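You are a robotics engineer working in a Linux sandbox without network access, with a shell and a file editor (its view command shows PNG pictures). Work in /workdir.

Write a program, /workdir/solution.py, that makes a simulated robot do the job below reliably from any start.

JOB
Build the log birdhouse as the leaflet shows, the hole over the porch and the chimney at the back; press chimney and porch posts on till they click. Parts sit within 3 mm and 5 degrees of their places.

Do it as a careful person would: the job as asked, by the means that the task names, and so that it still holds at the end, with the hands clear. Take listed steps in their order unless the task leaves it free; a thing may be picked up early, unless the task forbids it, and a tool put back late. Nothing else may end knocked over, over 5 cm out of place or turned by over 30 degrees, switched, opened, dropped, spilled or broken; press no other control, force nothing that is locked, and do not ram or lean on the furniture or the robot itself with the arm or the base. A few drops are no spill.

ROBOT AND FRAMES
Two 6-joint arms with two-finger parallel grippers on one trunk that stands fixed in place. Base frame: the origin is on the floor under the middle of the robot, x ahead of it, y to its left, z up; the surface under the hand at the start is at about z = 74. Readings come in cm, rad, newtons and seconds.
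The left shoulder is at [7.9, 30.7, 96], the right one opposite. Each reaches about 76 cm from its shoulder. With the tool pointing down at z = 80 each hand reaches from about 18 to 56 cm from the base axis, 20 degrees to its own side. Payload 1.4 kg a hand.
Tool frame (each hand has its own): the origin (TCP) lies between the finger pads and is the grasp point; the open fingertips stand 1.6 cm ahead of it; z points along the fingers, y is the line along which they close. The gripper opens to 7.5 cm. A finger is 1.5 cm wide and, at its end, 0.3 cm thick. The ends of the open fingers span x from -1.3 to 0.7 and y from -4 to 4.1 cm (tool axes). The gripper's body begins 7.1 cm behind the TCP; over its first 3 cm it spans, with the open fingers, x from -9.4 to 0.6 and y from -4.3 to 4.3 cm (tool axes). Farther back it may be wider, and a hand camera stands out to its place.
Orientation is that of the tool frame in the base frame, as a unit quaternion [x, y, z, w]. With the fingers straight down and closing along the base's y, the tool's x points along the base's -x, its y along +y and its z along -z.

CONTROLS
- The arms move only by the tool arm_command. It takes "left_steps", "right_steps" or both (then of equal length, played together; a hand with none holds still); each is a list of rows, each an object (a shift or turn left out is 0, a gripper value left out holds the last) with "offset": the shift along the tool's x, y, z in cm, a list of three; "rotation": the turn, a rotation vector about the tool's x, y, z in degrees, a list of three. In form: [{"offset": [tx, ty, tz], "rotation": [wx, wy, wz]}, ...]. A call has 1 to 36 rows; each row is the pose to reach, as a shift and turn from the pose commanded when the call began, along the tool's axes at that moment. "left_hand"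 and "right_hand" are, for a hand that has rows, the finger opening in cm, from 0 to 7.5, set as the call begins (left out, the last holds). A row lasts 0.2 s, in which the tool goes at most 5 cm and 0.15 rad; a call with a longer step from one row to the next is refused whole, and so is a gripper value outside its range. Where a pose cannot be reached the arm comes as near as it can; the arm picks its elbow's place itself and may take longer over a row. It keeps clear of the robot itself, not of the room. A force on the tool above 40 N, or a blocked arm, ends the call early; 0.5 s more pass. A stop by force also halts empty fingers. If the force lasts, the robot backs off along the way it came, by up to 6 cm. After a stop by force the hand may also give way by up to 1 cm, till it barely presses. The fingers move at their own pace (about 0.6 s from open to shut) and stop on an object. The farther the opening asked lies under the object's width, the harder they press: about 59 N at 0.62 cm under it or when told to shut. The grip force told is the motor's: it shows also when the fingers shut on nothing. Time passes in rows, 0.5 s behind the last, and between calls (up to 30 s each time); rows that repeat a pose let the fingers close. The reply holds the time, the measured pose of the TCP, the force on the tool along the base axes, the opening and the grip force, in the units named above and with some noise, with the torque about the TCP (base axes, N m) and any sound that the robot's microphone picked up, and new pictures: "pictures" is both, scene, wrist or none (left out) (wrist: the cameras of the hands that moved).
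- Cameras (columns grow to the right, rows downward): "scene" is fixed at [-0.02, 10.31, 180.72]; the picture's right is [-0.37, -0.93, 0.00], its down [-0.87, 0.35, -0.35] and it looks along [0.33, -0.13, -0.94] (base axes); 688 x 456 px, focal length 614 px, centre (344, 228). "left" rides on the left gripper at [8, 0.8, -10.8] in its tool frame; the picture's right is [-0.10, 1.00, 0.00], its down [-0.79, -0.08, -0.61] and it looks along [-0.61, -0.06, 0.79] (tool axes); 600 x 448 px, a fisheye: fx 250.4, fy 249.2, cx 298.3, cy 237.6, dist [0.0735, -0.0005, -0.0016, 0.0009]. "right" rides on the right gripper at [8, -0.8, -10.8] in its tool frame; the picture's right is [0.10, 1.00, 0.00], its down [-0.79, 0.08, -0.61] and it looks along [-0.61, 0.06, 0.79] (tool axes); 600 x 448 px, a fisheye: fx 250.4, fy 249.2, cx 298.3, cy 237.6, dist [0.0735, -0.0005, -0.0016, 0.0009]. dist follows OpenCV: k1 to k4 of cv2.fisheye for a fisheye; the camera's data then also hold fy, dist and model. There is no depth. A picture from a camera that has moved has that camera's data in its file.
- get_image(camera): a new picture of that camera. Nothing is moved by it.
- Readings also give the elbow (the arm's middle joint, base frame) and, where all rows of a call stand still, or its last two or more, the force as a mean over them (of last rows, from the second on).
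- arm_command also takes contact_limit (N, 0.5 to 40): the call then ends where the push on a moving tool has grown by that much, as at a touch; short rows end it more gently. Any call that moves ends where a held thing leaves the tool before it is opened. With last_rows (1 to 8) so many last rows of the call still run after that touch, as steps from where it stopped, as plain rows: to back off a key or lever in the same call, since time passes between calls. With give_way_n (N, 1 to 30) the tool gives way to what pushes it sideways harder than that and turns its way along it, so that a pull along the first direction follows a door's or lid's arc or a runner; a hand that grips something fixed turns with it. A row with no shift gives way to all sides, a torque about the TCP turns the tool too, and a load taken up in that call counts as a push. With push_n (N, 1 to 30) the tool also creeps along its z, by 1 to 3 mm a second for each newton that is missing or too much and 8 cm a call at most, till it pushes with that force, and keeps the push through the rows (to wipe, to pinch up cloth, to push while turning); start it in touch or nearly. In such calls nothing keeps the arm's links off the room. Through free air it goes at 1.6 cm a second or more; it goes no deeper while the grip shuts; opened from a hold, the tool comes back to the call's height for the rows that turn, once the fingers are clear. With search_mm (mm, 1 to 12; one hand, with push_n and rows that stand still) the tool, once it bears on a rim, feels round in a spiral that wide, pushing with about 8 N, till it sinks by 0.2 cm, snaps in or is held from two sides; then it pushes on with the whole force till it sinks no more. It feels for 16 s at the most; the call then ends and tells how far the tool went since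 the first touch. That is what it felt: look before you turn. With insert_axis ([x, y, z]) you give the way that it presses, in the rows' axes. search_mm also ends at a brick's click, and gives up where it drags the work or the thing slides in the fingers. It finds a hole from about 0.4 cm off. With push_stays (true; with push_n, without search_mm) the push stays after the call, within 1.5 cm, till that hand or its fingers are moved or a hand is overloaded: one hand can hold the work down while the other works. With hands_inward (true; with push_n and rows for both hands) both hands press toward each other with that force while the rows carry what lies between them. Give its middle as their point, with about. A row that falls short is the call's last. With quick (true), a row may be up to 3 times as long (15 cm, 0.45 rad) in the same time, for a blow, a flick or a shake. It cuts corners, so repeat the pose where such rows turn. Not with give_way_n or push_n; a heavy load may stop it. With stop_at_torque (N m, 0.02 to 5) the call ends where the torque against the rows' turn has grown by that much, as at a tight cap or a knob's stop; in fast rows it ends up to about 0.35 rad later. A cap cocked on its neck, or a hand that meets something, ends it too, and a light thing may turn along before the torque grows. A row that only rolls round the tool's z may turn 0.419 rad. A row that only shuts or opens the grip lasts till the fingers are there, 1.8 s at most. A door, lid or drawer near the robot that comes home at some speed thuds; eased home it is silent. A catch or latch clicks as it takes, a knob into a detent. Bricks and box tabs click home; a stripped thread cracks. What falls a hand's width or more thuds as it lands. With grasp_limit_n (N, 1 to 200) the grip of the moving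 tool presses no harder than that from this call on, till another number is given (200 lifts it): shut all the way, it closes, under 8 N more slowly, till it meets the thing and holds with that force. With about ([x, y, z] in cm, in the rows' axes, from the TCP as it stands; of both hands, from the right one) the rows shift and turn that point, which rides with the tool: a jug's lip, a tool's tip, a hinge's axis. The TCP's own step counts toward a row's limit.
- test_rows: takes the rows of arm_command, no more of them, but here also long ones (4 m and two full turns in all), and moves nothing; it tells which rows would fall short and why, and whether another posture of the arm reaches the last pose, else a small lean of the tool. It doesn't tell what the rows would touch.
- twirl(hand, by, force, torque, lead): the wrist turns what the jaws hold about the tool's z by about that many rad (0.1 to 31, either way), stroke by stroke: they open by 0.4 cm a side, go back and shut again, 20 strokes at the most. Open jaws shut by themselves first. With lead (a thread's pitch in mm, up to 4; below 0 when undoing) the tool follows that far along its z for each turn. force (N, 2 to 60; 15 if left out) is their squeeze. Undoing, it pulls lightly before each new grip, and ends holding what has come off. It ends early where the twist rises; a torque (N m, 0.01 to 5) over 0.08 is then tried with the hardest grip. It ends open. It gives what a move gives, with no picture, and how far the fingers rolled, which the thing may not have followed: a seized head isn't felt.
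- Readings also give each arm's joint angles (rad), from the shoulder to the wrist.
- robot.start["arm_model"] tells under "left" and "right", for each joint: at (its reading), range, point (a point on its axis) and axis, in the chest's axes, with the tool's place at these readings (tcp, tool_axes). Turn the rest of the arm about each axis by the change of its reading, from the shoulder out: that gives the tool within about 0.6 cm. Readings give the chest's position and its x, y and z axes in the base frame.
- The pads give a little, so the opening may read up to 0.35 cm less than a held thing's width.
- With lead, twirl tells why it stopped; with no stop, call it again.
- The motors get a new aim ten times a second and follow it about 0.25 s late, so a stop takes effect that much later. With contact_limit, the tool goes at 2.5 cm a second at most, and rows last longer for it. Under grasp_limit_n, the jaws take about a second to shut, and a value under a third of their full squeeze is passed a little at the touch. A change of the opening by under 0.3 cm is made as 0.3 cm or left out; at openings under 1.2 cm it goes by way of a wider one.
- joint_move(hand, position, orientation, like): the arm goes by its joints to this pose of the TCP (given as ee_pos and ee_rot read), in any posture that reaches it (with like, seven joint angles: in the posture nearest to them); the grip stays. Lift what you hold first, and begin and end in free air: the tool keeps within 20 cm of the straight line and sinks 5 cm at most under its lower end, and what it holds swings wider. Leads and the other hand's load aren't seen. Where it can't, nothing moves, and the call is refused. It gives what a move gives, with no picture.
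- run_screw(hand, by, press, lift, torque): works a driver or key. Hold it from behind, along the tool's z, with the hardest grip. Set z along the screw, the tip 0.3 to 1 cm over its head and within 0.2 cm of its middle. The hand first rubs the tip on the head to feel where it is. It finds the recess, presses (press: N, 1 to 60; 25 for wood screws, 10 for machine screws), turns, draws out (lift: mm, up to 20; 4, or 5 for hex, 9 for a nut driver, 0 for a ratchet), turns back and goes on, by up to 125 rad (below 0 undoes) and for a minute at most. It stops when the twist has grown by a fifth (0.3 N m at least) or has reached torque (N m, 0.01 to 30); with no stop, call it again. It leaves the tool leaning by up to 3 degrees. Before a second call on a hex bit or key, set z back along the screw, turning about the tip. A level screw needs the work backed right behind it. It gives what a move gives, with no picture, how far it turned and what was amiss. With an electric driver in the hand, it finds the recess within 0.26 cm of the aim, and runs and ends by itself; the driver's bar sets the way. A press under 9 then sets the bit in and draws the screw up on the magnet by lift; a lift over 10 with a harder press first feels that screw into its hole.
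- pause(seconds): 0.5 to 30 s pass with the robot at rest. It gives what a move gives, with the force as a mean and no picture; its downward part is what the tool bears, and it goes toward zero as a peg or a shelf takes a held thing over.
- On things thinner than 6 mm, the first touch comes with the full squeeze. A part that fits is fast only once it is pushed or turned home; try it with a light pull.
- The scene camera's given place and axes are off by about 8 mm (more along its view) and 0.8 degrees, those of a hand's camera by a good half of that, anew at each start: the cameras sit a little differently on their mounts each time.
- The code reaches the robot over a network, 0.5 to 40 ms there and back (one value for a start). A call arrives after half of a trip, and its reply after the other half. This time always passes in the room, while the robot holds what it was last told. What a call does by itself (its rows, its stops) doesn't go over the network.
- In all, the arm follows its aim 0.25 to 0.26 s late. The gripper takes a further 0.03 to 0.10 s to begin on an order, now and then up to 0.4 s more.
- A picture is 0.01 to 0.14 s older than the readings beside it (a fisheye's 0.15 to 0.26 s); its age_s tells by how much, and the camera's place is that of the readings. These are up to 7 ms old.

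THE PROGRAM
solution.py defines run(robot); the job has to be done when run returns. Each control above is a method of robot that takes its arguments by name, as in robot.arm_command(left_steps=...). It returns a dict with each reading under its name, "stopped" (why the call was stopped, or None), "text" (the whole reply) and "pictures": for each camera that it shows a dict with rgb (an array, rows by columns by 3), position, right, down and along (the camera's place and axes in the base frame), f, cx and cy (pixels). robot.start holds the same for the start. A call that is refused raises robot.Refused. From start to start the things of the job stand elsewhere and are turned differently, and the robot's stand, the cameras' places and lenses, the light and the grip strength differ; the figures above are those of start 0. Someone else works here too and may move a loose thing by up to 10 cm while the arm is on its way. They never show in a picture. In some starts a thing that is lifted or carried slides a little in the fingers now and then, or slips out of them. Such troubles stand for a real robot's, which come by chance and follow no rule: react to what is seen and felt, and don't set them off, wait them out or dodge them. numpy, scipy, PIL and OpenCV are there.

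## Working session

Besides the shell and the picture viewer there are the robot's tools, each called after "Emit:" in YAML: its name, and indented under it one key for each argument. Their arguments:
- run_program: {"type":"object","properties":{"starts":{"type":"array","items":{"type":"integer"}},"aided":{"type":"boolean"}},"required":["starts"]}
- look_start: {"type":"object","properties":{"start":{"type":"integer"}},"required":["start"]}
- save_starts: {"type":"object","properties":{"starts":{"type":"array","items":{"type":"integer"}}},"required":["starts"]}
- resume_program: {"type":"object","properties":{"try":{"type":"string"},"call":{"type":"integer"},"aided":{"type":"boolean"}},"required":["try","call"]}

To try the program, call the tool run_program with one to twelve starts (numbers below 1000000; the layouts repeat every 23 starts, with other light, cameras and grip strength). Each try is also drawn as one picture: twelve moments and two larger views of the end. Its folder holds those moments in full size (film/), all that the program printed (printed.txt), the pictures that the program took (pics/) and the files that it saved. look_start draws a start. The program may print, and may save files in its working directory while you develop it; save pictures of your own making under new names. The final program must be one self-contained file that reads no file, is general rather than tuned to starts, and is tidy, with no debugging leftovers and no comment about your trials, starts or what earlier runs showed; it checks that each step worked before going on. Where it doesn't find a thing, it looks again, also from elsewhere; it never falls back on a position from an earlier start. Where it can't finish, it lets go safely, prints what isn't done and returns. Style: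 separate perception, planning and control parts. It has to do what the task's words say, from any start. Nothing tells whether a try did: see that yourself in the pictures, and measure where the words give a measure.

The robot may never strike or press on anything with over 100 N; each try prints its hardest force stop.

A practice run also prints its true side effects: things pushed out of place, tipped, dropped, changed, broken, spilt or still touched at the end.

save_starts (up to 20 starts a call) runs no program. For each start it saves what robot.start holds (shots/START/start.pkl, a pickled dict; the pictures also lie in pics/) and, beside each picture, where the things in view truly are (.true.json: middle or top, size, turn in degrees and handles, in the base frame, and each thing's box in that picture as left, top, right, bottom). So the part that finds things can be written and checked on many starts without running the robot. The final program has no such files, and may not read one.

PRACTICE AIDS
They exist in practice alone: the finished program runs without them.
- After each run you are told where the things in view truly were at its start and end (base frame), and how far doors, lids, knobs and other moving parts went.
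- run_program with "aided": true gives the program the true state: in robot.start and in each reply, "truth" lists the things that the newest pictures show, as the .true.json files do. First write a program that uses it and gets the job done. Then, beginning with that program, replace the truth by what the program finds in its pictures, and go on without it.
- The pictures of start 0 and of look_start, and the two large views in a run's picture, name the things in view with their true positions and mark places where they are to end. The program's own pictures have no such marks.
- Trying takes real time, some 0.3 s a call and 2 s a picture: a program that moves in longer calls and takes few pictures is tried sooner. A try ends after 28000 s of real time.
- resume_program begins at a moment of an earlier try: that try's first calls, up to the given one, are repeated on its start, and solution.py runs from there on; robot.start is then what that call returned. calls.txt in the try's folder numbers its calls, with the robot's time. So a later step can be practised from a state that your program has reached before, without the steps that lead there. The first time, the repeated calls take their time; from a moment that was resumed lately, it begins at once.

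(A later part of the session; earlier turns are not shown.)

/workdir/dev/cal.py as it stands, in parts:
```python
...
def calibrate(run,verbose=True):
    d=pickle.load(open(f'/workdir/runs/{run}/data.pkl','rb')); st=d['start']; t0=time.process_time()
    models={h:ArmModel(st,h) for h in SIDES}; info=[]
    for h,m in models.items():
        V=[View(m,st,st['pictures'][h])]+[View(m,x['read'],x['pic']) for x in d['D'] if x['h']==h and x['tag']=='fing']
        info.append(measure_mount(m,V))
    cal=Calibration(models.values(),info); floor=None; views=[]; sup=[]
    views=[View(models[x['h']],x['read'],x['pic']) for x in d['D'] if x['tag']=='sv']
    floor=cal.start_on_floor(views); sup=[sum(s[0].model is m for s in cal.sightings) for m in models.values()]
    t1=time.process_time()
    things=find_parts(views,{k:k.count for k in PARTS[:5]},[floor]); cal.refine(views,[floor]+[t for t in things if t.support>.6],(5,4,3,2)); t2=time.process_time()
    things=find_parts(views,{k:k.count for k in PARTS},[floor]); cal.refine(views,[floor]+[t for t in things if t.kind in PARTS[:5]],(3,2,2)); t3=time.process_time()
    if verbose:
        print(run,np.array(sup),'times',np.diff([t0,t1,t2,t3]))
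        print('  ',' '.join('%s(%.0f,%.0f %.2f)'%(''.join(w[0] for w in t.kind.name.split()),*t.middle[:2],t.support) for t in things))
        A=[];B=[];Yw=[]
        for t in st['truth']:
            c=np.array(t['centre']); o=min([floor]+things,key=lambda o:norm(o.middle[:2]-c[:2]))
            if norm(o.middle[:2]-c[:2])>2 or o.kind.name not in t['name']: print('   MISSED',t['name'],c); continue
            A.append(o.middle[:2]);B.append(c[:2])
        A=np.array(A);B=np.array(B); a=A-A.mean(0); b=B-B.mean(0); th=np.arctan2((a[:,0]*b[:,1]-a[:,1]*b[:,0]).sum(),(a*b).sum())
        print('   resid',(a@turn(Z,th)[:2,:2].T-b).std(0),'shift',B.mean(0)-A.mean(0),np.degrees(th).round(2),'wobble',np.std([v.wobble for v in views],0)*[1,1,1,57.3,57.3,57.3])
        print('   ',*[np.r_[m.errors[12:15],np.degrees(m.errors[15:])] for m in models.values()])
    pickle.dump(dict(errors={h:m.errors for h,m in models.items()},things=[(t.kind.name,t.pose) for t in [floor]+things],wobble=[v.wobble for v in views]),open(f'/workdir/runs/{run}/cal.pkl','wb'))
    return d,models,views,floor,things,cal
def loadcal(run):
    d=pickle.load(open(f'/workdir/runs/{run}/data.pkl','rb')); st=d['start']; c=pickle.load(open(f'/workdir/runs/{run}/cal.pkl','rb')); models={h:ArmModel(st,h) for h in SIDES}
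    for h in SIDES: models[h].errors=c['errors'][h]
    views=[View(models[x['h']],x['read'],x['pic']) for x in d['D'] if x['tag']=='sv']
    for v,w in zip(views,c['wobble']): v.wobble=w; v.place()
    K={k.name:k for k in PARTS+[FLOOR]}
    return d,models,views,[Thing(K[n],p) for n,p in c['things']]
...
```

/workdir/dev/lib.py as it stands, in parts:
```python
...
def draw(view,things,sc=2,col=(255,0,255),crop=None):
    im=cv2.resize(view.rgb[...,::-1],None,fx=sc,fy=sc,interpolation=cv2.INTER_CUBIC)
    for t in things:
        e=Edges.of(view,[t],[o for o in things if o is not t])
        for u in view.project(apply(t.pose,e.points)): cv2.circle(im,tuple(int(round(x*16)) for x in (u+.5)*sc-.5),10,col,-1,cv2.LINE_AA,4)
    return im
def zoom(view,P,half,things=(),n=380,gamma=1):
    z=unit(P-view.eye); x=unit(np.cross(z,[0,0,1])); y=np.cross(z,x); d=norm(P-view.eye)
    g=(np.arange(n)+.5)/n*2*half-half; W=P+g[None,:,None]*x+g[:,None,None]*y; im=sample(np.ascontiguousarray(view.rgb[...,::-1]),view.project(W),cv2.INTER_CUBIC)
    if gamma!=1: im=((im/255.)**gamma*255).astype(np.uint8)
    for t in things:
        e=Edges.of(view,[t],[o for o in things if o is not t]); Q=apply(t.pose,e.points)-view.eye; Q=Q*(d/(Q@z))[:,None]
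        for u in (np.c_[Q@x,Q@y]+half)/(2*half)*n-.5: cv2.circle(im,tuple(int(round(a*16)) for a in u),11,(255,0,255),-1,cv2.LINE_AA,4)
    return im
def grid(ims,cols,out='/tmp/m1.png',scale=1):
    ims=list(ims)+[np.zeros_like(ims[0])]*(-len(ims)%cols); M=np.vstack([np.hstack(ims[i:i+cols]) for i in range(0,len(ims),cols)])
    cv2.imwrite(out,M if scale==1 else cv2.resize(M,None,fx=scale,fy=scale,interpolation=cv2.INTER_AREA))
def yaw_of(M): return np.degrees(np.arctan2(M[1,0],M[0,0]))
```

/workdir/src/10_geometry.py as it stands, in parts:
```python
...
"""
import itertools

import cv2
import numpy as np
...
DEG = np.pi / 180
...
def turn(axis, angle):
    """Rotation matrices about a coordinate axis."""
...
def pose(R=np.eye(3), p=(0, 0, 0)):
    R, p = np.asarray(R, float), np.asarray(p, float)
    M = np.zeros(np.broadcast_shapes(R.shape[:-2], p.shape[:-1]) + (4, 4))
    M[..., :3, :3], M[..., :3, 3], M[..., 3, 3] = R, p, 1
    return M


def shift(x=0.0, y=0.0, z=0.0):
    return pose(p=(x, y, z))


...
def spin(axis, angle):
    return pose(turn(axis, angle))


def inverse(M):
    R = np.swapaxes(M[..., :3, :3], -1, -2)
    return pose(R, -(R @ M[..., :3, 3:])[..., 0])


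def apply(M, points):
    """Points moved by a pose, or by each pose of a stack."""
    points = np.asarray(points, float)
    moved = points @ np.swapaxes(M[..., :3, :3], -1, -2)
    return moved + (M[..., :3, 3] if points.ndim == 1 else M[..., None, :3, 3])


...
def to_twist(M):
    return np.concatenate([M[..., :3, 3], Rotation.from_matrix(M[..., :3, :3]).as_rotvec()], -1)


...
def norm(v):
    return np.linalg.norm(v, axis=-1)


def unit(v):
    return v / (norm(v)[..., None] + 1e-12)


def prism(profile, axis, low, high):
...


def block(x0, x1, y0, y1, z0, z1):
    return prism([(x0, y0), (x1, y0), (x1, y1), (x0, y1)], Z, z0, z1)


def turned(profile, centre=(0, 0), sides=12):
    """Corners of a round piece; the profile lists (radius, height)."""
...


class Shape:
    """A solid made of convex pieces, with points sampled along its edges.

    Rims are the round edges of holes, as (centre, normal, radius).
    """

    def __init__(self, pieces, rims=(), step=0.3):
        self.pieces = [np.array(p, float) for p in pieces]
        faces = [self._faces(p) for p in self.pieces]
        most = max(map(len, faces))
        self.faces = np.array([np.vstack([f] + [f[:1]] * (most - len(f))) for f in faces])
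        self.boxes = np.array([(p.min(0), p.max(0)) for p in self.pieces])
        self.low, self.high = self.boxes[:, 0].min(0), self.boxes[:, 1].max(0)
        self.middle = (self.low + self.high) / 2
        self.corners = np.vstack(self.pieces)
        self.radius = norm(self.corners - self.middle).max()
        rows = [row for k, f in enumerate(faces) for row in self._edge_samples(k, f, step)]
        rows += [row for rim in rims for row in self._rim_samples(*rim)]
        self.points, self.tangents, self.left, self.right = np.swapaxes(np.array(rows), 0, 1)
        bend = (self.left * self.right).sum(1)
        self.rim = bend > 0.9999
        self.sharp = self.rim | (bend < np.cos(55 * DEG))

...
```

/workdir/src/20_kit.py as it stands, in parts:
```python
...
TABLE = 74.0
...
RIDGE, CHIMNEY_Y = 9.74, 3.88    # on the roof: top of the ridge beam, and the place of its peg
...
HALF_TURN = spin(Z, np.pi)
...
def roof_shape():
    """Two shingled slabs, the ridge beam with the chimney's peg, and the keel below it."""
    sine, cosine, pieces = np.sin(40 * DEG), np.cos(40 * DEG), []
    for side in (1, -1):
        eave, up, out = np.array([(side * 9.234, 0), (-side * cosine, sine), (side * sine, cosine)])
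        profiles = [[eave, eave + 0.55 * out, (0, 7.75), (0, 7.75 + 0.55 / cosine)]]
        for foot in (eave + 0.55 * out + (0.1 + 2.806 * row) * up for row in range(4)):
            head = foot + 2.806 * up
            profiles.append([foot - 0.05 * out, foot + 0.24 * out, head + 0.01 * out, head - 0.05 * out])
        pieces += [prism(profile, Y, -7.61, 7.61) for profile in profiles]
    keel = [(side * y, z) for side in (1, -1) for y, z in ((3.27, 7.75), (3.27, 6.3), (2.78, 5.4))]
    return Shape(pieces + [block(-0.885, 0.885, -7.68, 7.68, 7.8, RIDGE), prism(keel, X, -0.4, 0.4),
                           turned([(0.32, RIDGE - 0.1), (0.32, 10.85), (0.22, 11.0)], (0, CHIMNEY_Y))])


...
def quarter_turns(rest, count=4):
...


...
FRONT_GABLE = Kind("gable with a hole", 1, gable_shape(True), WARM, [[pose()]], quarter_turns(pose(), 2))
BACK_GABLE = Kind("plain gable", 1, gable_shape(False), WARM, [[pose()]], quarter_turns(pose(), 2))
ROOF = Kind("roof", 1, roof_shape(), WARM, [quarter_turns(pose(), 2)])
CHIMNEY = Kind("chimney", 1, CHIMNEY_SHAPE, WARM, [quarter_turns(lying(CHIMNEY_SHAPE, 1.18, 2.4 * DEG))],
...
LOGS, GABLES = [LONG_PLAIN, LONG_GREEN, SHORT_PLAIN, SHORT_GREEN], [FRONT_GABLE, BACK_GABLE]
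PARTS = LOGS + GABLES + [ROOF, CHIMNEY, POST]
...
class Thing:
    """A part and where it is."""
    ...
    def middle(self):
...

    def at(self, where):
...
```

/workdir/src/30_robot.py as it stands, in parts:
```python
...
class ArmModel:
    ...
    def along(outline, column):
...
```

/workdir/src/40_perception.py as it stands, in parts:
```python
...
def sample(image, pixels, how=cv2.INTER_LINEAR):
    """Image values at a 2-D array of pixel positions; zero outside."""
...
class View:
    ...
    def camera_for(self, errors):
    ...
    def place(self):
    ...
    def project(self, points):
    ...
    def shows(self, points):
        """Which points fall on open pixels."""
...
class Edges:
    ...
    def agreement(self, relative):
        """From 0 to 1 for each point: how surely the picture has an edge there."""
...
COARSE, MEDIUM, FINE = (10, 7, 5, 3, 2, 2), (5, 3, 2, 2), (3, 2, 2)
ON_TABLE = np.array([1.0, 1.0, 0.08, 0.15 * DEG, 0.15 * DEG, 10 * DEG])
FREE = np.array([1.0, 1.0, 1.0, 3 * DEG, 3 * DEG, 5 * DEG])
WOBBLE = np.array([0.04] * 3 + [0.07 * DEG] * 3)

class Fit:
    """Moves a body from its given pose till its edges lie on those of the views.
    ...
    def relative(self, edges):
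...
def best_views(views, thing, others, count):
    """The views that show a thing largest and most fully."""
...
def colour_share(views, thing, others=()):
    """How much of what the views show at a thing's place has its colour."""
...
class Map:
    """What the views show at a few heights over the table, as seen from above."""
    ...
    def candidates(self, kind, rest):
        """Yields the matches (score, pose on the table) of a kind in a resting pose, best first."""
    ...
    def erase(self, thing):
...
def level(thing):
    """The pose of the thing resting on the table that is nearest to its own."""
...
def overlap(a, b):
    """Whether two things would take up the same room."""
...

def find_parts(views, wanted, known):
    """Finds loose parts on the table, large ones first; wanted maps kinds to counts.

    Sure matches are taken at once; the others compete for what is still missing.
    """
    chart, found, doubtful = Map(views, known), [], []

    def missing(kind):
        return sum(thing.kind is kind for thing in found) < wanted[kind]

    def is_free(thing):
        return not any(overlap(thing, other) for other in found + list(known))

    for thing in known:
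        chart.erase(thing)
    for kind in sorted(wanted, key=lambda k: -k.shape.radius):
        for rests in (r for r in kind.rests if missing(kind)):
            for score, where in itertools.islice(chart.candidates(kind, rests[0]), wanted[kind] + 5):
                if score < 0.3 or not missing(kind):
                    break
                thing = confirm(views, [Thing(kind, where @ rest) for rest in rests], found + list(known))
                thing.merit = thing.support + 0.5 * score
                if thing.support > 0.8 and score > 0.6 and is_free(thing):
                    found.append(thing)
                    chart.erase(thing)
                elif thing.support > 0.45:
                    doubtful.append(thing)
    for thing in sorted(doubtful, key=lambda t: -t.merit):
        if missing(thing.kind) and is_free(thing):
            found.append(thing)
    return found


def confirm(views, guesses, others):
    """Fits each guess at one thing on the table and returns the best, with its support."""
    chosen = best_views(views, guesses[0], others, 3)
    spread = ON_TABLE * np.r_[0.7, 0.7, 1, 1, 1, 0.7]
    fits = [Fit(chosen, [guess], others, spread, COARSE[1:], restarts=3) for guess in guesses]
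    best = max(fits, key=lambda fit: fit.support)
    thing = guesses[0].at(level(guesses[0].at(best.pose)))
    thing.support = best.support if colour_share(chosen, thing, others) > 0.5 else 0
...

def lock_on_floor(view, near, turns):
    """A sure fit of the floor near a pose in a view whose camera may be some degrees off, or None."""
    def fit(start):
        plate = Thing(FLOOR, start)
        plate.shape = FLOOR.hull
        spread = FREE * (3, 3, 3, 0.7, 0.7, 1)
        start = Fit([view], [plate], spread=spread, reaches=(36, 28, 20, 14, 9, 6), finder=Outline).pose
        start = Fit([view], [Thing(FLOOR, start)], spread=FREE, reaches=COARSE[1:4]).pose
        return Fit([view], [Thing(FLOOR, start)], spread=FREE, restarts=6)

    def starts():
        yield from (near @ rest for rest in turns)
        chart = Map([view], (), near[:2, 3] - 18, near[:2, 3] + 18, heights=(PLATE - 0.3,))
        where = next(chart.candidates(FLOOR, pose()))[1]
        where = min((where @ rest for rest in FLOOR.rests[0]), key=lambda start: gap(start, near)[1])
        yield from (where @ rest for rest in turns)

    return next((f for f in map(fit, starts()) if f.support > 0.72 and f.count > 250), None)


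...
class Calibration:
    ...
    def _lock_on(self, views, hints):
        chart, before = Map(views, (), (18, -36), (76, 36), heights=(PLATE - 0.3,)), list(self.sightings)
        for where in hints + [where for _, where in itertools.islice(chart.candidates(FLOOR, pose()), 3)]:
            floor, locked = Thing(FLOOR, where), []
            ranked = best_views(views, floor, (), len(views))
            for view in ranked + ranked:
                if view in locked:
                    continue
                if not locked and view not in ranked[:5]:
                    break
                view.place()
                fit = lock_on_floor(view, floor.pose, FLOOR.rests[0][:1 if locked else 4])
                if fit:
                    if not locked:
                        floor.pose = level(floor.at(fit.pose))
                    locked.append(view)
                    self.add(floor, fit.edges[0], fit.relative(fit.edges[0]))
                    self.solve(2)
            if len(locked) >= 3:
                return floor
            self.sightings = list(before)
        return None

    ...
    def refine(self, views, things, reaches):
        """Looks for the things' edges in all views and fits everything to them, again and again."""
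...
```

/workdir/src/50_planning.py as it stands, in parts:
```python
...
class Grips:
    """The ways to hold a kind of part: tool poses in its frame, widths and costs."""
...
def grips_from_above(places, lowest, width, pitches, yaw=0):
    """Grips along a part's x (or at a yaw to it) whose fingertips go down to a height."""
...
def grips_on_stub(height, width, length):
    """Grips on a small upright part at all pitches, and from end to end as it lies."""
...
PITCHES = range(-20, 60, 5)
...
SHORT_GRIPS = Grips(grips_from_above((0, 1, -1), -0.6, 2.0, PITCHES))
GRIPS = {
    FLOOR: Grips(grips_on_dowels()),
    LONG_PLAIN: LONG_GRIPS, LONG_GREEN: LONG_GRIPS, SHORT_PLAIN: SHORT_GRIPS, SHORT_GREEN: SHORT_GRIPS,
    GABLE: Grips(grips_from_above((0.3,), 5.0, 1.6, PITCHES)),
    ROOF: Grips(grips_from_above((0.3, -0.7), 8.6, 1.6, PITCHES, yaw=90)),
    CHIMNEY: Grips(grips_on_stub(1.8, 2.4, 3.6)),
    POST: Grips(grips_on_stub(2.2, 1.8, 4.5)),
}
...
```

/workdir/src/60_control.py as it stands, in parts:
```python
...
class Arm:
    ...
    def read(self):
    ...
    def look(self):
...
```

```bash
cd /workdir && python3 - <<'E'
s=open('src/40_perception.py').read()
a=s.index('def find_parts('); b=s.index('def lock_on_floor(')
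s=s[:a]+'''def find_parts(views, wanted, known):
    """Finds loose parts on the table, large ones first; wanted counts them by kind.

    Sure matches are taken at once; the others compete for what is still missing.
    """
    chart, found, doubtful, sought = Map(views, known), [], [], Counter(wanted)
    sought[BACK_GABLE] += sought.pop(FRONT_GABLE, 0)

    def missing(kind):
        return sum(thing.kind is kind for thing in found) < sought[kind]

    def is_free(thing):
        return not any(overlap(thing, other) for other in found + list(known))

    for thing in known:
        chart.erase(thing)
    for kind in sorted(sought, key=lambda k: -k.shape.radius):
        for rests in (r for r in kind.rests if missing(kind)):
            for score, where in itertools.islice(chart.candidates(kind, rests[0]), sought[kind] + 6):
                if score < 0.2 or not missing(kind):
                    break
                thing = confirm(views, [Thing(kind, where @ rest) for rest in rests], found + list(known))
                thing.merit = thing.support + 0.5 * score
                if thing.support > 0.8 and score > 0.5 and is_free(thing):
                    found.append(thing)
                    chart.erase(thing)
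                elif thing.support > 0.5:
                    doubtful.append(thing)
    for thing in sorted(doubtful, key=lambda t: -t.merit):
        if missing(thing.kind) and is_free(thing):
            found.append(thing)
    gables = [thing for thing in found if thing.kind is BACK_GABLE]
    others = [thing for thing in found if thing not in gables]
    return others + sort_gables(views, gables, wanted, found + list(known))


def sort_gables(views, gables, wanted, others):
    """The gables that can be told apart by the entrance hole, each with its right kind."""
    kinds = [kind for kind in GABLES if wanted[kind]]
    for gable in gables:
        hole = entrance_evidence(views, gable, others) if len(kinds) > 1 else None
        kind = kinds[0] if len(kinds) == 1 else None if hole is None else FRONT_GABLE if hole > 0.4 else BACK_GABLE
        gable.kind, gable.shape = kind, (kind or BACK_GABLE).shape
    kinds = [gable.kind for gable in gables]
    return [gable for gable in gables if gable.kind and kinds.count(gable.kind) == 1]


def entrance_evidence(views, gable, others):
    """How much of an entrance hole's rim the views confirm on a gable; None if none shows its face."""
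    trial, scores = Thing(FRONT_GABLE, gable.pose), []
    others = [thing for thing in others if thing is not gable]
    for view in views:
        if abs(unit(view.eye - gable.middle) @ gable.pose[:3, Y]) > 0.35 and norm(view.eye - gable.middle) < 50:
            fit = Fit([view], [trial], others, NEARBY, FINE)
            for edges in fit.edges if fit.support > 0.4 else ():
                on_rim = norm(edges.points[:, [X, Z]] - (0, 2.8)) < 1.5
                if on_rim.sum() > 18:
                    scores.append(edges.agreement(fit.relative(edges))[on_rim].mean())
    return np.median(scores) if scores else None


def fit_part(views, thing, others, spread, reaches=COARSE[1:]):
    """Fits a part. A log is also tried one notch's edge farther along, where it looks much the same."""
    best = Fit(views, [thing], others, spread, reaches, restarts=3)
    if thing.kind in LOGS and best.support < 0.93:
        shifted = [Fit(views, [thing.at(best.pose @ shift(x))], others, spread) for x in (1.1, -1.1)]
        best = max([best] + shifted, key=lambda fit: fit.support)
    return best


def confirm(views, guesses, others):
    """Fits each guess at one thing on the table and returns the best, with its support."""
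    chosen = best_views(views, guesses[0], others, 3)
    spread = ON_TABLE * np.r_[0.7, 0.7, 1, 1, 1, 0.7]
    best = max((fit_part(chosen, guess, others, spread) for guess in guesses), key=lambda fit: fit.support)
    thing = guesses[0].at(level(guesses[0].at(best.pose)))
    thing.support = best.support if colour_share(chosen, thing, others) > 0.4 else 0
    return thing


def register(view, things):
    """Corrects a view's camera pose so that the known things fall on their edges."""
    near = sorted((t for t in things if view.shows(t.middle[None])[0]), key=lambda t: norm(t.middle - view.eye))[:7]
    if len(near) > 1:
        fit = Fit([view], near, [t for t in things if t not in near], NEARBY * 2, COARSE[1:], restarts=6)
        if fit.support > 0.5:
            camera = near[0].pose @ inverse(fit.pose) @ view.camera
            view.wobble = to_twist(inverse(view.camera_for(view.model.errors)) @ camera)
            view.place()


'''+s[b:]
s=s.replace('''WOBBLE = np.array(''','''NEARBY = np.array([0.3, 0.3, 0.2, 0.4 * DEG, 0.4 * DEG, 1 * DEG])
WOBBLE = np.array(''')
open('src/40_perception.py','w').write(s)
s=open('src/10_geometry.py').read()
s=s.replace('import itertools\n','import itertools\nfrom collections import Counter\n')
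open('src/10_geometry.py','w').write(s)
s=open('src/50_planning.py').read()
s=s.replace('''    GABLE: Grips(grips_from_above((0.3,), 5.0, 1.6, PITCHES)),
    ROOF: Grips(grips_from_above((0.3, -0.7), 8.6, 1.6, PITCHES, yaw=90)),
    CHIMNEY: Grips(grips_on_stub(1.8, 2.4, 3.6)),
    POST: Grips(grips_on_stub(2.2, 1.8, 4.5)),''','''    FRONT_GABLE: GABLE_GRIPS, BACK_GABLE: GABLE_GRIPS,
    ROOF: Grips(grips_from_above((0.3, -0.7), 8.75, 1.8, PITCHES, yaw=90)),
    CHIMNEY: Grips(grips_on_stub(1.8, 2.5, 3.7)),
    POST: Grips(grips_on_stub(2.2, 1.6, 4.85)),''').replace('''GRIPS = {''','''GABLE_GRIPS = Grips(grips_from_above((0.3,), 5.0, 1.6, PITCHES))
GRIPS = {''')
open('src/50_planning.py','w').write(s)
s=open('dev/cal.py').read()
s=s.replace("things=find_parts(views,{k:k.count for k in PARTS[:5]},[floor]); cal.refine(","things=find_parts(views,Counter({k:k.count for k in LOGS}),[floor]); [register(v,[floor]+things) for v in views]; cal.refine(").replace("(5,4,3,2)","(3,3,2)")
s=s.replace("find_parts(views,{k:k.count for k in PARTS},[floor]); cal.refine(views,[floor]+[t for t in things if t.kind in PARTS[:5]],(3,2,2))","find_parts(views,Counter({k:k.count for k in PARTS}),[floor]); cal.refine(views,[floor]+[t for t in things if t.kind in LOGS+GABLES],(3,2,2))")
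s=s.replace("''.join(w[0] for w in t.kind.name.split()),*t.middle[:2],t.support) for t in things))","''.join(w[0] for w in t.kind.name.split()),*t.middle[:2],t.support) for t in things if t.support<.75 or t.kind not in LOGS),len(things))")
s=s.replace("        print('   ',*[np.r_","        0 and print('   ',*[np.r_")
open('dev/cal.py','w').write(s)
E
cat > dev/calall.sh <<'E'
cd /workdir/dev; ../py cal.py 010_start{0,1,2,3} 011_start{4,6,7,8} > /tmp/o1 2>&1 & ../py cal.py 010_start{5,10,13,20} 011_start{9,11,12,14} > /tmp/o2 2>&1; wait; cat /tmp/o1 /tmp/o2
E
time bash dev/calall.sh
```

```text
010_start0 [ 9 10] times [6.65 7.02 9.54]
   pp(21,36 0.92) pp(28,39 0.93) c(59,31 0.88) r(52,-40 0.70) gwah(26,26 0.94) pg(49,25 0.94) 20
   resid [0.04 0.1 ] shift [ 0.21 -0.46] -0.79 wobble [0.03 0.03 0.03 0.05 0.06 0.07]
010_start1 [8 8] times [5.55 6.33 9.23]
   r(57,-26 0.86) pp(71,36 0.85) pp(34,42 0.94) c(57,41 0.71) gwah(41,31 0.92) pg(53,36 0.94) 20
   resid [0.04 0.08] shift [0.3  0.11] -0.05 wobble [0.03 0.03 0.04 0.06 0.05 0.07]
010_start2 [9 9] times [5.84 6.72 9.07]
   pp(40,32 0.95) pp(30,37 0.91) c(56,27 0.83) r(51,-40 0.53) pg(43,26 0.93) gwah(38,20 0.91) 20
   resid [0.04 0.14] shift [1.02 0.69] 1.02 wobble [0.04 0.03 0.04 0.06 0.06 0.09]
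010_start3 [8 9] times [ 6.57  7.34 11.13]
   pp(40,39 0.86) pp(26,26 0.88) c(36,33 0.76) r(56,-45 0.73) gwah(31,20 0.91) pg(55,24 0.95) 20
   resid [0.03 0.09] shift [0.23 0.22] -0.03 wobble [0.03 0.04 0.03 0.08 0.05 0.1 ]
011_start4 [8 8] times [5.52 6.99 7.46]
   r(57,-22 0.86) pp(45,52 0.97) pp(66,42 0.88) c(55,42 0.83) gwah(41,36 0.91) pg(59,34 0.94) 20
   resid [0.03 0.08] shift [0.53 0.65] 0.49 wobble [0.07 0.13 0.29 0.06 0.09 0.18]
011_start6 [8 8] times [ 4.99  7.55 10.97]
   pp(63,45 0.86) pp(59,54 0.86) c(58,43 0.87) r(59,-19 0.73) gwah(46,41 0.95) pg(51,48 0.92) 20
   resid [0.05 0.12] shift [ 0.58 -0.84] -1.22 wobble [0.03 0.03 0.04 0.06 0.06 0.06]
011_start7 [9 8] times [ 5.6   6.81 10.65]
   pp(64,32 0.86) pp(59,40 0.90) r(56,-29 0.78) c(35,-51 0.54) pg(52,31 0.83) gwah(35,31 0.88) 20
   resid [0.03 0.07] shift [-0.73 -0.19] -0.14 wobble [0.03 0.03 0.03 0.04 0.06 0.07]
011_start8 [8 9] times [ 6.42  7.85 13.46]
   pp(30,26 0.91) pp(45,38 0.93) c(56,31 0.69) gwah(41,26 0.94) pg(59,25 0.93) 19
   resid [0.04 0.15] shift [-0.75  0.54] 0.83 wobble [0.03 0.03 0.04 0.05 0.06 0.06]
010_start5 [8 8] times [ 6.66  7.21 10.14]
   pp(34,33 0.90) pp(28,1 0.95) c(55,36 0.84) r(59,-33 0.72) gwah(44,26 0.95) pg(64,28 0.95) 20
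   resid [0.03 0.09] shift [-0.6   0.07] 0.71 wobble [0.04 0.03 0.03 0.05 0.06 0.06]
010_start10 [8 8] times [ 7.14  8.05 10.38]
   pp(24,18 0.92) c(43,47 0.88) r(54,-27 0.75) pg(52,34 0.95) gwah(35,32 0.93) 19
   resid [0.04 0.1 ] shift [-0.13 -0.94] -1.65 wobble [0.03 0.03 0.03 0.06 0.05 0.06]
010_start13 [8 9] times [ 5.9   6.64 12.57]
   pp(57,41 0.64) pp(50,37 0.65) c(51,29 0.58) gwah(40,26 0.96) pg(61,26 0.96) 19
   resid [0.05 0.12] shift [ 1.05 -0.43] -0.22 wobble [0.07 0.06 0.05 0.1  0.18 0.09]
010_start20 [9 6] times [6.47 7.89 8.99]
   r(59,-29 0.82) pp(41,43 0.91) pp(55,49 0.87) c(65,44 0.85) gwah(44,32 0.93) pg(65,34 0.94) 20
   resid [0.03 0.09] shift [-0.45  0.32] 0.33 wobble [0.03 0.03 0.03 0.05 0.06 0.08]
011_start9 [9 8] times [ 6.27  6.13 10.47]
   pp(50,42 0.94) pp(43,45 0.89) c(70,36 0.75) gwah(33,36 0.95) pg(62,31 0.95) 19
   resid [0.04 0.1 ] shift [-0.41 -0.39] -0.83 wobble [0.03 0.04 0.03 0.06 0.06 0.07]
011_start11 [8 8] times [4.84 7.89 9.62]
   pp(50,35 0.97) pp(38,40 0.94) c(47,42 0.83) r(59,-34 0.61) gwah(40,31 0.94) pg(63,34 0.95) 20
   resid [0.04 0.13] shift [-0.66 -0.54] -0.46 wobble [0.04 0.04 0.03 0.06 0.06 0.07]
011_start12 [9 9] times [10.66  7.44 11.74]
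   pp(67,40 0.82) pp(37,49 0.91) lpl(34,26 0.66) c(43,38 0.67) r(51,-25 0.53) pg(53,31 0.95) gwah(34,31 0.69) 20
   resid [0.04 0.1 ] shift [ 0.2  -0.43] -0.68 wobble [0.19 0.12 0.1  0.07 0.08 0.07]
011_start14 [7 7] times [12.29  9.46 13.91]
   pp(62,38 0.83) pp(43,43 0.90) c(57,47 0.80) spl(34,-36 0.72) sgl(32,-42 0.67) r(51,-29 0.63) pg(58,31 0.96) gwah(41,36 0.92) 20
   resid [0.04 0.13] shift [0.48 0.65] 0.99 wobble [0.12 0.07 0.22 0.07 0.07 0.16]
real	3m31.888s
user	6m34.492s
sys	0m1.241s
```

```bash
cd /workdir && cat > /tmp/t.py <<'E'
from cal import *
ims=[]
for r in ('011_start4','011_start12','011_start14','010_start13'):
    d,models,views,things=loadcal(r)
    w=np.array([np.abs(v.wobble/WOBBLE).max() for v in views]); print(r,w.round(0))
    v=views[w.argmax()]; ims.append(draw(v,things,sc=1))
for r in ('011_start8','011_start9'):
    d,models,views,things=loadcal(r); ims.append(draw(views[18],things,sc=1))
grid(ims,3)
E
./py /tmp/t.py
```

```text
011_start4 [ 1.  2.  2.  1.  2.  2.  1.  1.  1.  1.  1.  1.  2.  1.  1.  1.  2.  2.  1.  1. 35.  0.]
011_start12 [ 1.  2.  1.  1.  1.  3.  1.  1. 22.  1.  0.  0.  2.  1.  1.  1.  1.  1.  1.  1.  1.  1.]
011_start14 [ 1.  1.  1.  2.  1.  3.  2.  0.  1.  1.  1.  1.  1.  0.  1.  1.  2.  2.  1.  1. 26.  0.]
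010_start13 [ 2.  2.  1.  1.  1.  2.  1.  1.  1. 12.  1.  2.  1.  2.  1.  2.  3.  2.  1.  1.  1.  1.]
```

View /tmp/m1.png

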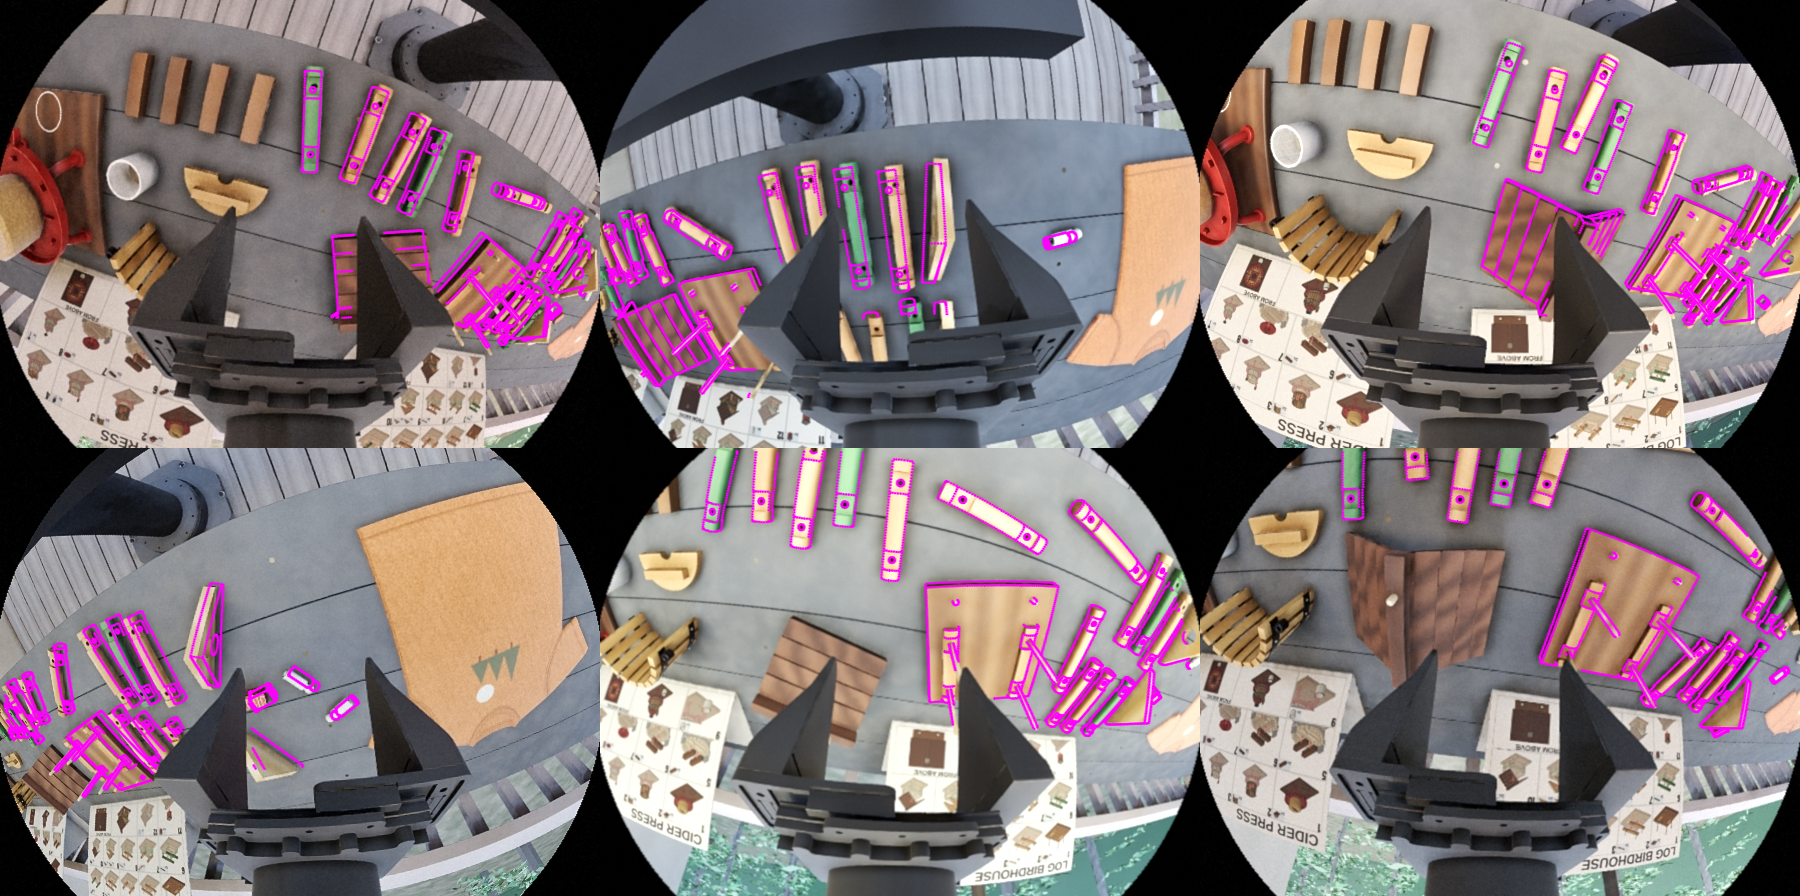

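```bash
cd /workdir && cat > /tmp/t.py <<'E'
from cal import *
ims=[]
for r in ('011_start8','011_start9','010_start13','010_start2'):
    d,models,views,things=loadcal(r); known=[t for t in things if t.kind is not ROOF]
    chart=Map(views,known[:1]); 
    for t in known[:1]: chart.erase(t)
    for k,(sc,w) in enumerate(itertools.islice(chart.candidates(ROOF,pose()),2)):
        t=confirm(views,[Thing(ROOF,w@x) for x in ROOF.rests[0]],known); print(r,round(sc,2),w[:2,3],round(yaw_of(w)),'->',t.pose[:2,3],round(yaw_of(t.pose)),round(t.support,2))
        if k==0:
            for v in best_views(views,t,known,3): ims.append(zoom(v,t.middle,15,[t],n=300))
            im=cv2.resize((np.dstack([l[...,WARM] for l in chart.layers])*255).astype(np.uint8)[60:,:140][::-1,::-1],(300,300)); ims.append(im)
grid(ims,4)
E
./py /tmp/t.py
```

```text
011_start8 0.71 [ 64.4 -35.2] 72 -> [ 64.67 -35.41] 69 0.13
011_start8 0.56 [63.6 54. ] 168 -> [64.18 54.34] -14 0.08
011_start9 0.68 [ 54. -34.] 96 -> [ 52.87 -34.21] 89 0.48
011_start9 0.65 [ 72.4 -55.6] 90 -> [ 73.23 -55.83] -89 0.35
010_start13 0.69 [ 59.2 -37.2] 102 -> [ 57.46 -37.56] -76 0.45
010_start13 0.64 [62.  52.8] 174 -> [62.79 52.74] -6 0.12
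010_start2 0.71 [ 52. -40.] 84 -> [ 51.23 -39.72] -96 0.53
010_start2 0.65 [59.6 52.8] 72 -> [60.04 54.13] -114 0.16
```

View /tmp/m1.png

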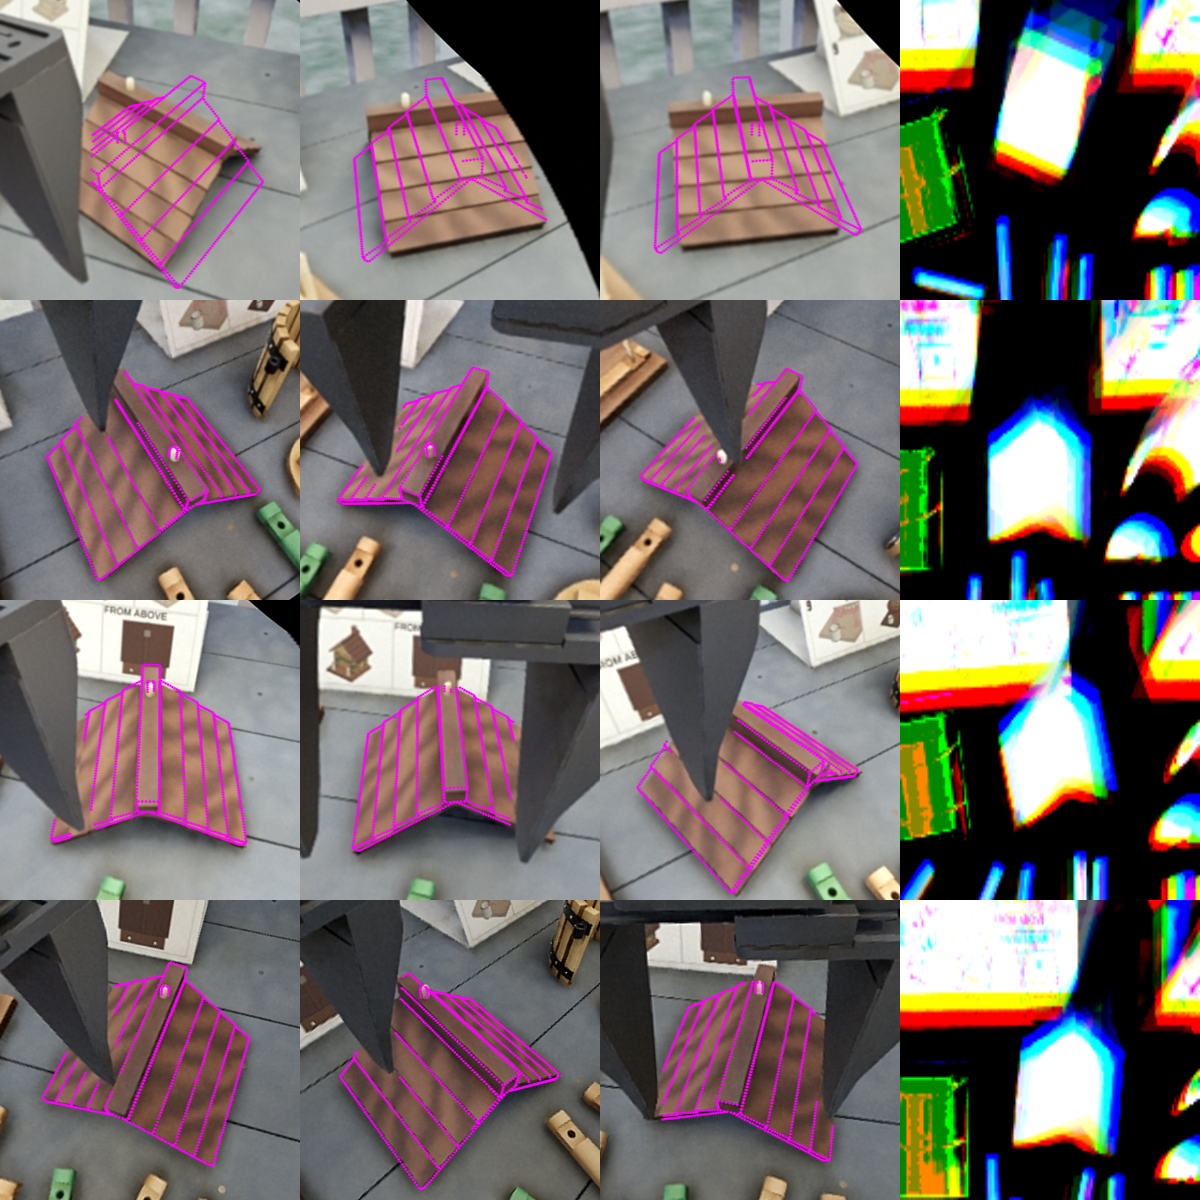

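```bash
cd /workdir && python3 - <<'E'
s=open('src/10_geometry.py').read()
s=s.replace('''    Rims are the round edges of holes, as (centre, normal, radius).
    """

    def __init__(self, pieces, rims=(), step=0.3):''','''    Rims are the round edges of holes, as (centre, normal, radius). Faint tells
    from a point and its direction whether an edge hardly shows in pictures.
    """

    def __init__(self, pieces, rims=(), step=0.3, faint=None):''')
s=s.replace('''        rows += [row for rim in rims''','''        rows = [row for row in rows if not (faint and faint(*row[:2]))]
        rows += [row for rim in rims''')
open('src/10_geometry.py','w').write(s)
s=open('src/20_kit.py').read()
s=s.replace('''    return Shape(pieces + [block(-0.885, 0.885, -7.68, 7.68, 7.8, RIDGE), prism(keel, X, -0.4, 0.4),
                           turned([(0.32, RIDGE - 0.1), (0.32, 10.85), (0.22, 11.0)], (0, CHIMNEY_Y))])''','''    pieces += [block(-0.885, 0.885, -7.68, 7.68, 7.8, RIDGE), prism(keel, X, -0.4, 0.4),
               turned([(0.32, RIDGE - 0.1), (0.32, 10.85), (0.22, 11.0)], (0, CHIMNEY_Y))]
    return Shape(pieces, faint=lambda point, along: abs(along[Y]) > 0.9 and 1.2 < point[Z] < 7.5)''')
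s=s.replace('''WARM, [quarter_turns(pose(), 2)])''','''WARM, [[pose(), spin(Z, np.pi / 2)]])''')
open('src/20_kit.py','w').write(s)
s=open('src/40_perception.py').read()
a=s.index('def find_parts('); b=s.index('def entrance_evidence(')
s=s[:a]+'''def find_parts(views, wanted, known):
    """Finds loose parts on the table, large ones first; wanted counts them by kind.

    Returns the sure finds, and the doubtful ones in the order in which they deserve a closer look.
    """
    chart, found, doubtful, sought = Map(views, known), [], [], Counter(wanted)
    sought[BACK_GABLE] += sought.pop(FRONT_GABLE, 0)

    def missing(kind):
        return sum(thing.kind is kind for thing in found) < sought[kind]

    def is_free(thing):
        return not any(overlap(thing, other) for other in found + list(known))

    for thing in known:
        chart.erase(thing)
    for kind in sorted(sought, key=lambda k: -k.shape.radius):
        for rests in (r for r in kind.rests if missing(kind)):
            for score, where in itertools.islice(chart.candidates(kind, rests[0]), sought[kind] + 6):
                if score < 0.2 or not missing(kind):
                    break
                thing = confirm(views, [Thing(kind, where @ rest) for rest in rests], found + list(known))
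                thing.merit = thing.support + 0.5 * score
                if thing.support > 0.8 and score > 0.5 and is_free(thing):
                    found.append(thing)
                    chart.erase(thing)
                else:
                    doubtful.append(thing)
    doubtful.sort(key=lambda thing: -thing.merit)
    for thing in doubtful:
        if thing.support > 0.66 and missing(thing.kind) and is_free(thing):
            found.append(thing)
    doubtful = [thing for thing in doubtful if missing(thing.kind) and is_free(thing)]
    sure = [thing for thing in found if settle_details(views, thing, wanted, found + list(known))]
    sure = [thing for thing in sure if sum(other.kind is thing.kind for other in sure) <= wanted[thing.kind]]
    return sure, [thing for thing in found if thing not in sure] + doubtful


def settle_details(views, thing, wanted, others):
    """Tells which gable it is and which way round the roof stands; False if the views leave that open."""
    others = [other for other in others if other is not thing]
    if thing.kind in GABLES:
        kinds = [kind for kind in GABLES if wanted[kind]]
        if len(kinds) > 1:
            hole = entrance_evidence(views, thing, others)
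            if hole is None:
                return False
            kinds = [FRONT_GABLE if hole > 0.4 else BACK_GABLE]
        thing.kind, thing.shape = kinds[0], kinds[0].shape
    elif thing.kind is ROOF:
        peg = peg_evidence(views, thing, others)
        thing.pose = thing.pose @ HALF_TURN if peg < 0 else thing.pose
        return abs(peg) > 0.15
    return True


def peg_evidence(views, roof, others):
    """How much brighter the place of the roof's light peg looks than the same place at the other end."""
    ends = np.array([[(0, end * CHIMNEY_Y + y, RIDGE + 0.6) for y in (-0.15, 0, 0.15)] for end in (1, -1)])
    contrasts = []
    for view in best_views(views, roof, others, 6):
        points = apply(Fit([view], [roof], others, NEARBY, FINE).pose, ends.reshape(-1, 3))
        if view.shows(points).all():
            here, there = sample(view.tones, view.project(points).reshape(2, 3, 2))[..., 0].mean(1)
            contrasts.append(np.log((here + 10) / (there + 10)))
    return np.mean(contrasts) if contrasts else 0.0


'''+s[b:]
s=s.replace('''    others = [thing for thing in others if thing is not gable]
    for view in views:''','''    for view in views:''')
a=s.index('def confirm('); b=s.index('def lock_on_floor(')
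s=s[:a]+'''def confirm(views, guesses, others):
    """Fits each guess at one thing on the table and returns the best, with its support.

    A tall thing hides the table behind it, so it may stand nearer than it seemed.
    """
    chosen, height = best_views(views, guesses[0], others, 3), guesses[0].middle[Z] - TABLE
    nearer = unit(sum((view.eye - guesses[0].middle) * (1, 1, 0) for view in chosen) + np.zeros(3))
    spread, fits = ON_TABLE * np.r_[0.7, 0.7, 1, 1, 1, 0.7], []
    for step in np.arange(0, 0.7 * height, 1.3):
        if not fits or max(fit.support for fit in fits) < 0.66:
            fits += [fit_part(chosen, guess.at(pose(p=step * nearer) @ guess.pose), others, spread) for guess in guesses]
    best = max(fits, key=lambda fit: fit.support)
    thing = guesses[0].at(level(guesses[0].at(best.pose)))
    thing.support = best.support if colour_share(chosen, thing, others) > 0.4 else 0
    return thing


def register(view, things):
    """Corrects a view's camera pose, from scratch, so that the known things fall on their edges."""
    view.wobble = np.zeros(6)
    view.place()
    near = sorted((t for t in things if view.shows(t.middle[None])[0]), key=lambda t: norm(t.middle - view.eye))[:7]
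    if len(near) > 1:
        fit = Fit([view], near, [t for t in things if t not in near], NEARBY * 2, COARSE[1:], restarts=6)
        if fit.support > 0.6:
            view.wobble = to_twist(inverse(view.camera) @ near[0].pose @ inverse(fit.pose) @ view.camera)
            view.place()


'''+s[b:]
s=s.replace('''            ranked = best_views(views, floor, (), len(views))
''','''            ranked = best_views(views, floor, (), 7)
''')
open('src/40_perception.py','w').write(s)
s=open('dev/cal.py').read()
s=s.replace("things=find_parts(views,Counter({k:k.count for k in LOGS}),[floor]);","things,_=find_parts(views,Counter({k:k.count for k in LOGS}),[floor]);").replace("things=find_parts(views,Counter({k:k.count for k in PARTS}),[floor]);","things,leads=find_parts(views,Counter({k:k.count for k in PARTS}),[floor]);")
s=s.replace("        A=[];B=[];Yw=[]","        print('   leads',[(t.kind.name,*t.middle[:2].round().tolist(),round(float(t.support),2)) for t in leads[:3]],'peg',[round(float(peg_evidence(views,t,[])),2) for t in things if t.kind is ROOF],'hole',[round(float(entrance_evidence(views,t,[o for o in things if o is not t])),2) for t in things if t.kind in GABLES])\n        A=[];B=[];Yw=[]")
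s=s.replace("print('   resid',(a@turn(Z,th)[:2,:2].T-b).std(0),'shift',B.mean(0)-A.mean(0),np.degrees(th).round(2),'wobble',np.std([v.wobble for v in views],0)*[1,1,1,57.3,57.3,57.3])","print('   resid',(a@turn(Z,th)[:2,:2].T-b).std(0),'wobble',np.abs([v.wobble/WOBBLE for v in views]).max().round(1))")
open('dev/cal.py','w').write(s)
E
time bash dev/calall.sh
```

```text
010_start0 [7 7] times [ 3.99  7.06 13.23]
   gwah(26,26 0.93) pg(49,25 0.94) pp(21,36 0.92) pp(28,39 0.93) c(59,31 0.87) r(52,-40 0.72) 20
   leads [] peg [0.38] hole [0.84, 0.09]
   resid [0.04 0.1 ] wobble 2.3
010_start1 [6 7] times [5.   6.64 9.22]
   r(57,-26 0.82) gwah(41,31 0.92) pg(53,36 0.94) pp(71,36 0.85) pp(34,42 0.94) c(57,41 0.71) 20
   leads [] peg [0.39] hole [0.84, 0.07]
   resid [0.04 0.08] wobble 2.6
010_start2 [7 7] times [ 4.28  6.75 12.38]
   pg(43,26 0.93) gwah(38,20 0.91) pp(40,32 0.95) pp(30,37 0.91) c(56,27 0.83) 19
   leads [('roof', 51.0, -40.0, 0.59), ('roof', 71.0, -7.0, 0.38), ('roof', 71.0, -21.0, 0.4)] peg [] hole [0.07, 0.89]
   resid [0.04 0.14] wobble 2.5
010_start3 [6 7] times [ 4.61  6.91 13.58]
   gwah(31,20 0.91) pg(55,24 0.95) pp(40,39 0.86) pp(26,26 0.88) c(36,33 0.76) r(56,-45 0.70) 20
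   leads [] peg [0.36] hole [0.95, 0.22]
   resid [0.03 0.09] wobble 5.0
011_start4 [7 7] times [3.87 6.23 7.61]
   r(57,-22 0.82) gwah(41,36 0.91) pg(59,34 0.93) pp(45,52 0.97) pp(66,42 0.88) c(55,42 0.83) 20
   leads [] peg [0.44] hole [0.8, 0.09]
   resid [0.03 0.08] wobble 1.9
011_start6 [7 7] times [ 3.87  6.94 12.98]
   gwah(46,41 0.96) pg(51,48 0.92) pp(63,45 0.86) pp(59,54 0.87) c(58,43 0.88) r(59,-19 0.77) 20
   leads [] peg [0.42] hole [0.86, 0.02]
   resid [0.05 0.12] wobble 2.4
011_start7 [7 7] times [4.31 6.73 8.97]
   r(56,-29 0.80) pg(52,31 0.83) gwah(35,31 0.87) pp(64,32 0.86) pp(59,40 0.90) 19
   leads [('chimney', 35.0, -51.0, 0.53), ('chimney', 30.0, -51.0, 0.47), ('chimney', 29.0, -63.0, 0.49)] peg [0.5] hole [0.06, 0.64]
   resid [0.03 0.07] wobble 2.5
011_start8 [6 7] times [ 4.15  7.25 14.35]
   gwah(41,26 0.92) pg(59,25 0.93) pp(30,26 0.90) pp(45,38 0.93) c(56,31 0.83) 19
   leads [('roof', 63.0, -35.0, 0.42), ('roof', 75.0, -60.0, 0.35), ('roof', 72.0, -15.0, 0.21)] peg [] hole [0.88, 0.15]
   resid [0.04 0.15] wobble 3.3
010_start5 [6 7] times [ 4.82  7.87 14.16]
   gwah(44,26 0.95) pg(64,28 0.95) pp(34,33 0.90) pp(28,1 0.95) c(55,36 0.84) r(59,-33 0.73) 20
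   leads [] peg [0.49] hole [0.85, 0.12]
   resid [0.03 0.09] wobble 2.4
010_start10 [7 6] times [ 5.49  8.25 13.38]
   pg(52,34 0.95) gwah(35,32 0.93) pp(24,18 0.92) c(43,47 0.88) r(54,-27 0.76) 19
   leads [('porch post', 21.0, -50.0, 0.28), ('porch post', 17.0, -46.0, 0.2), ('porch post', 15.0, -54.0, 0.21)] peg [0.39] hole [0.14, 0.86]
   resid [0.04 0.1 ] wobble 2.3
010_start13 [7 7] times [ 4.28  7.19 14.05]
   gwah(40,26 0.96) pg(61,26 0.96) pp(57,41 0.88) pp(50,37 0.88) r(57,-38 0.76) 19
   leads [('chimney', 51.0, 29.0, 0.58), ('chimney', 38.0, -61.0, 0.56), ('chimney', 33.0, -61.0, 0.53)] peg [0.43] hole [0.88, 0.16]
   resid [0.05 0.12] wobble 3.3
010_start20 [7 6] times [ 5.08  7.88 12.66]
   gwah(44,32 0.93) pg(65,34 0.94) pp(41,43 0.91) pp(55,49 0.87) c(65,44 0.85) r(59,-29 0.79) 20
   leads [] peg [0.45] hole [0.9, 0.05]
   resid [0.03 0.09] wobble 2.5
011_start9 [7 6] times [ 4.2   7.2  12.18]
   gwah(33,36 0.95) pg(62,31 0.96) pp(50,42 0.94) pp(43,45 0.89) c(70,36 0.75) 19
   leads [('roof', 53.0, -34.0, 0.57), ('roof', 73.0, -56.0, 0.37), ('roof', 72.0, 12.0, 0.38)] peg [] hole [0.76, 0.07]
   resid [0.04 0.1 ] wobble 2.5
011_start11 [7 7] times [ 3.88  7.9  12.6 ]
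   gwah(40,31 0.94) pg(63,34 0.95) pp(50,35 0.97) pp(38,40 0.94) c(47,42 0.83) r(59,-34 0.71) 20
   leads [] peg [0.4] hole [0.9, 0.02]
   resid [0.04 0.13] wobble 2.9
011_start12 [7 7] times [ 8.36  6.13 12.58]
   gwah(34,31 0.93) pg(53,31 0.95) pp(67,40 0.82) pp(37,49 0.91) c(44,38 0.66) 19
   leads [('roof', 51.0, -25.0, 0.6), ('roof', 72.0, -13.0, 0.5), ('roof', 72.0, -56.0, 0.39)] peg [] hole [0.79, 0.09]
   resid [0.04 0.1 ] wobble 2.7
011_start14 [6 6] times [ 9.81  8.22 15.16]
   pg(58,31 0.96) gwah(41,36 0.91) pp(62,38 0.83) pp(43,43 0.89) c(57,47 0.79) r(50,-29 0.69) 20
   leads [] peg [0.36] hole [0.09, 0.86]
   resid [0.04 0.13] wobble 3.1
real	3m36.832s
user	6m36.271s
sys	0m0.949s
```

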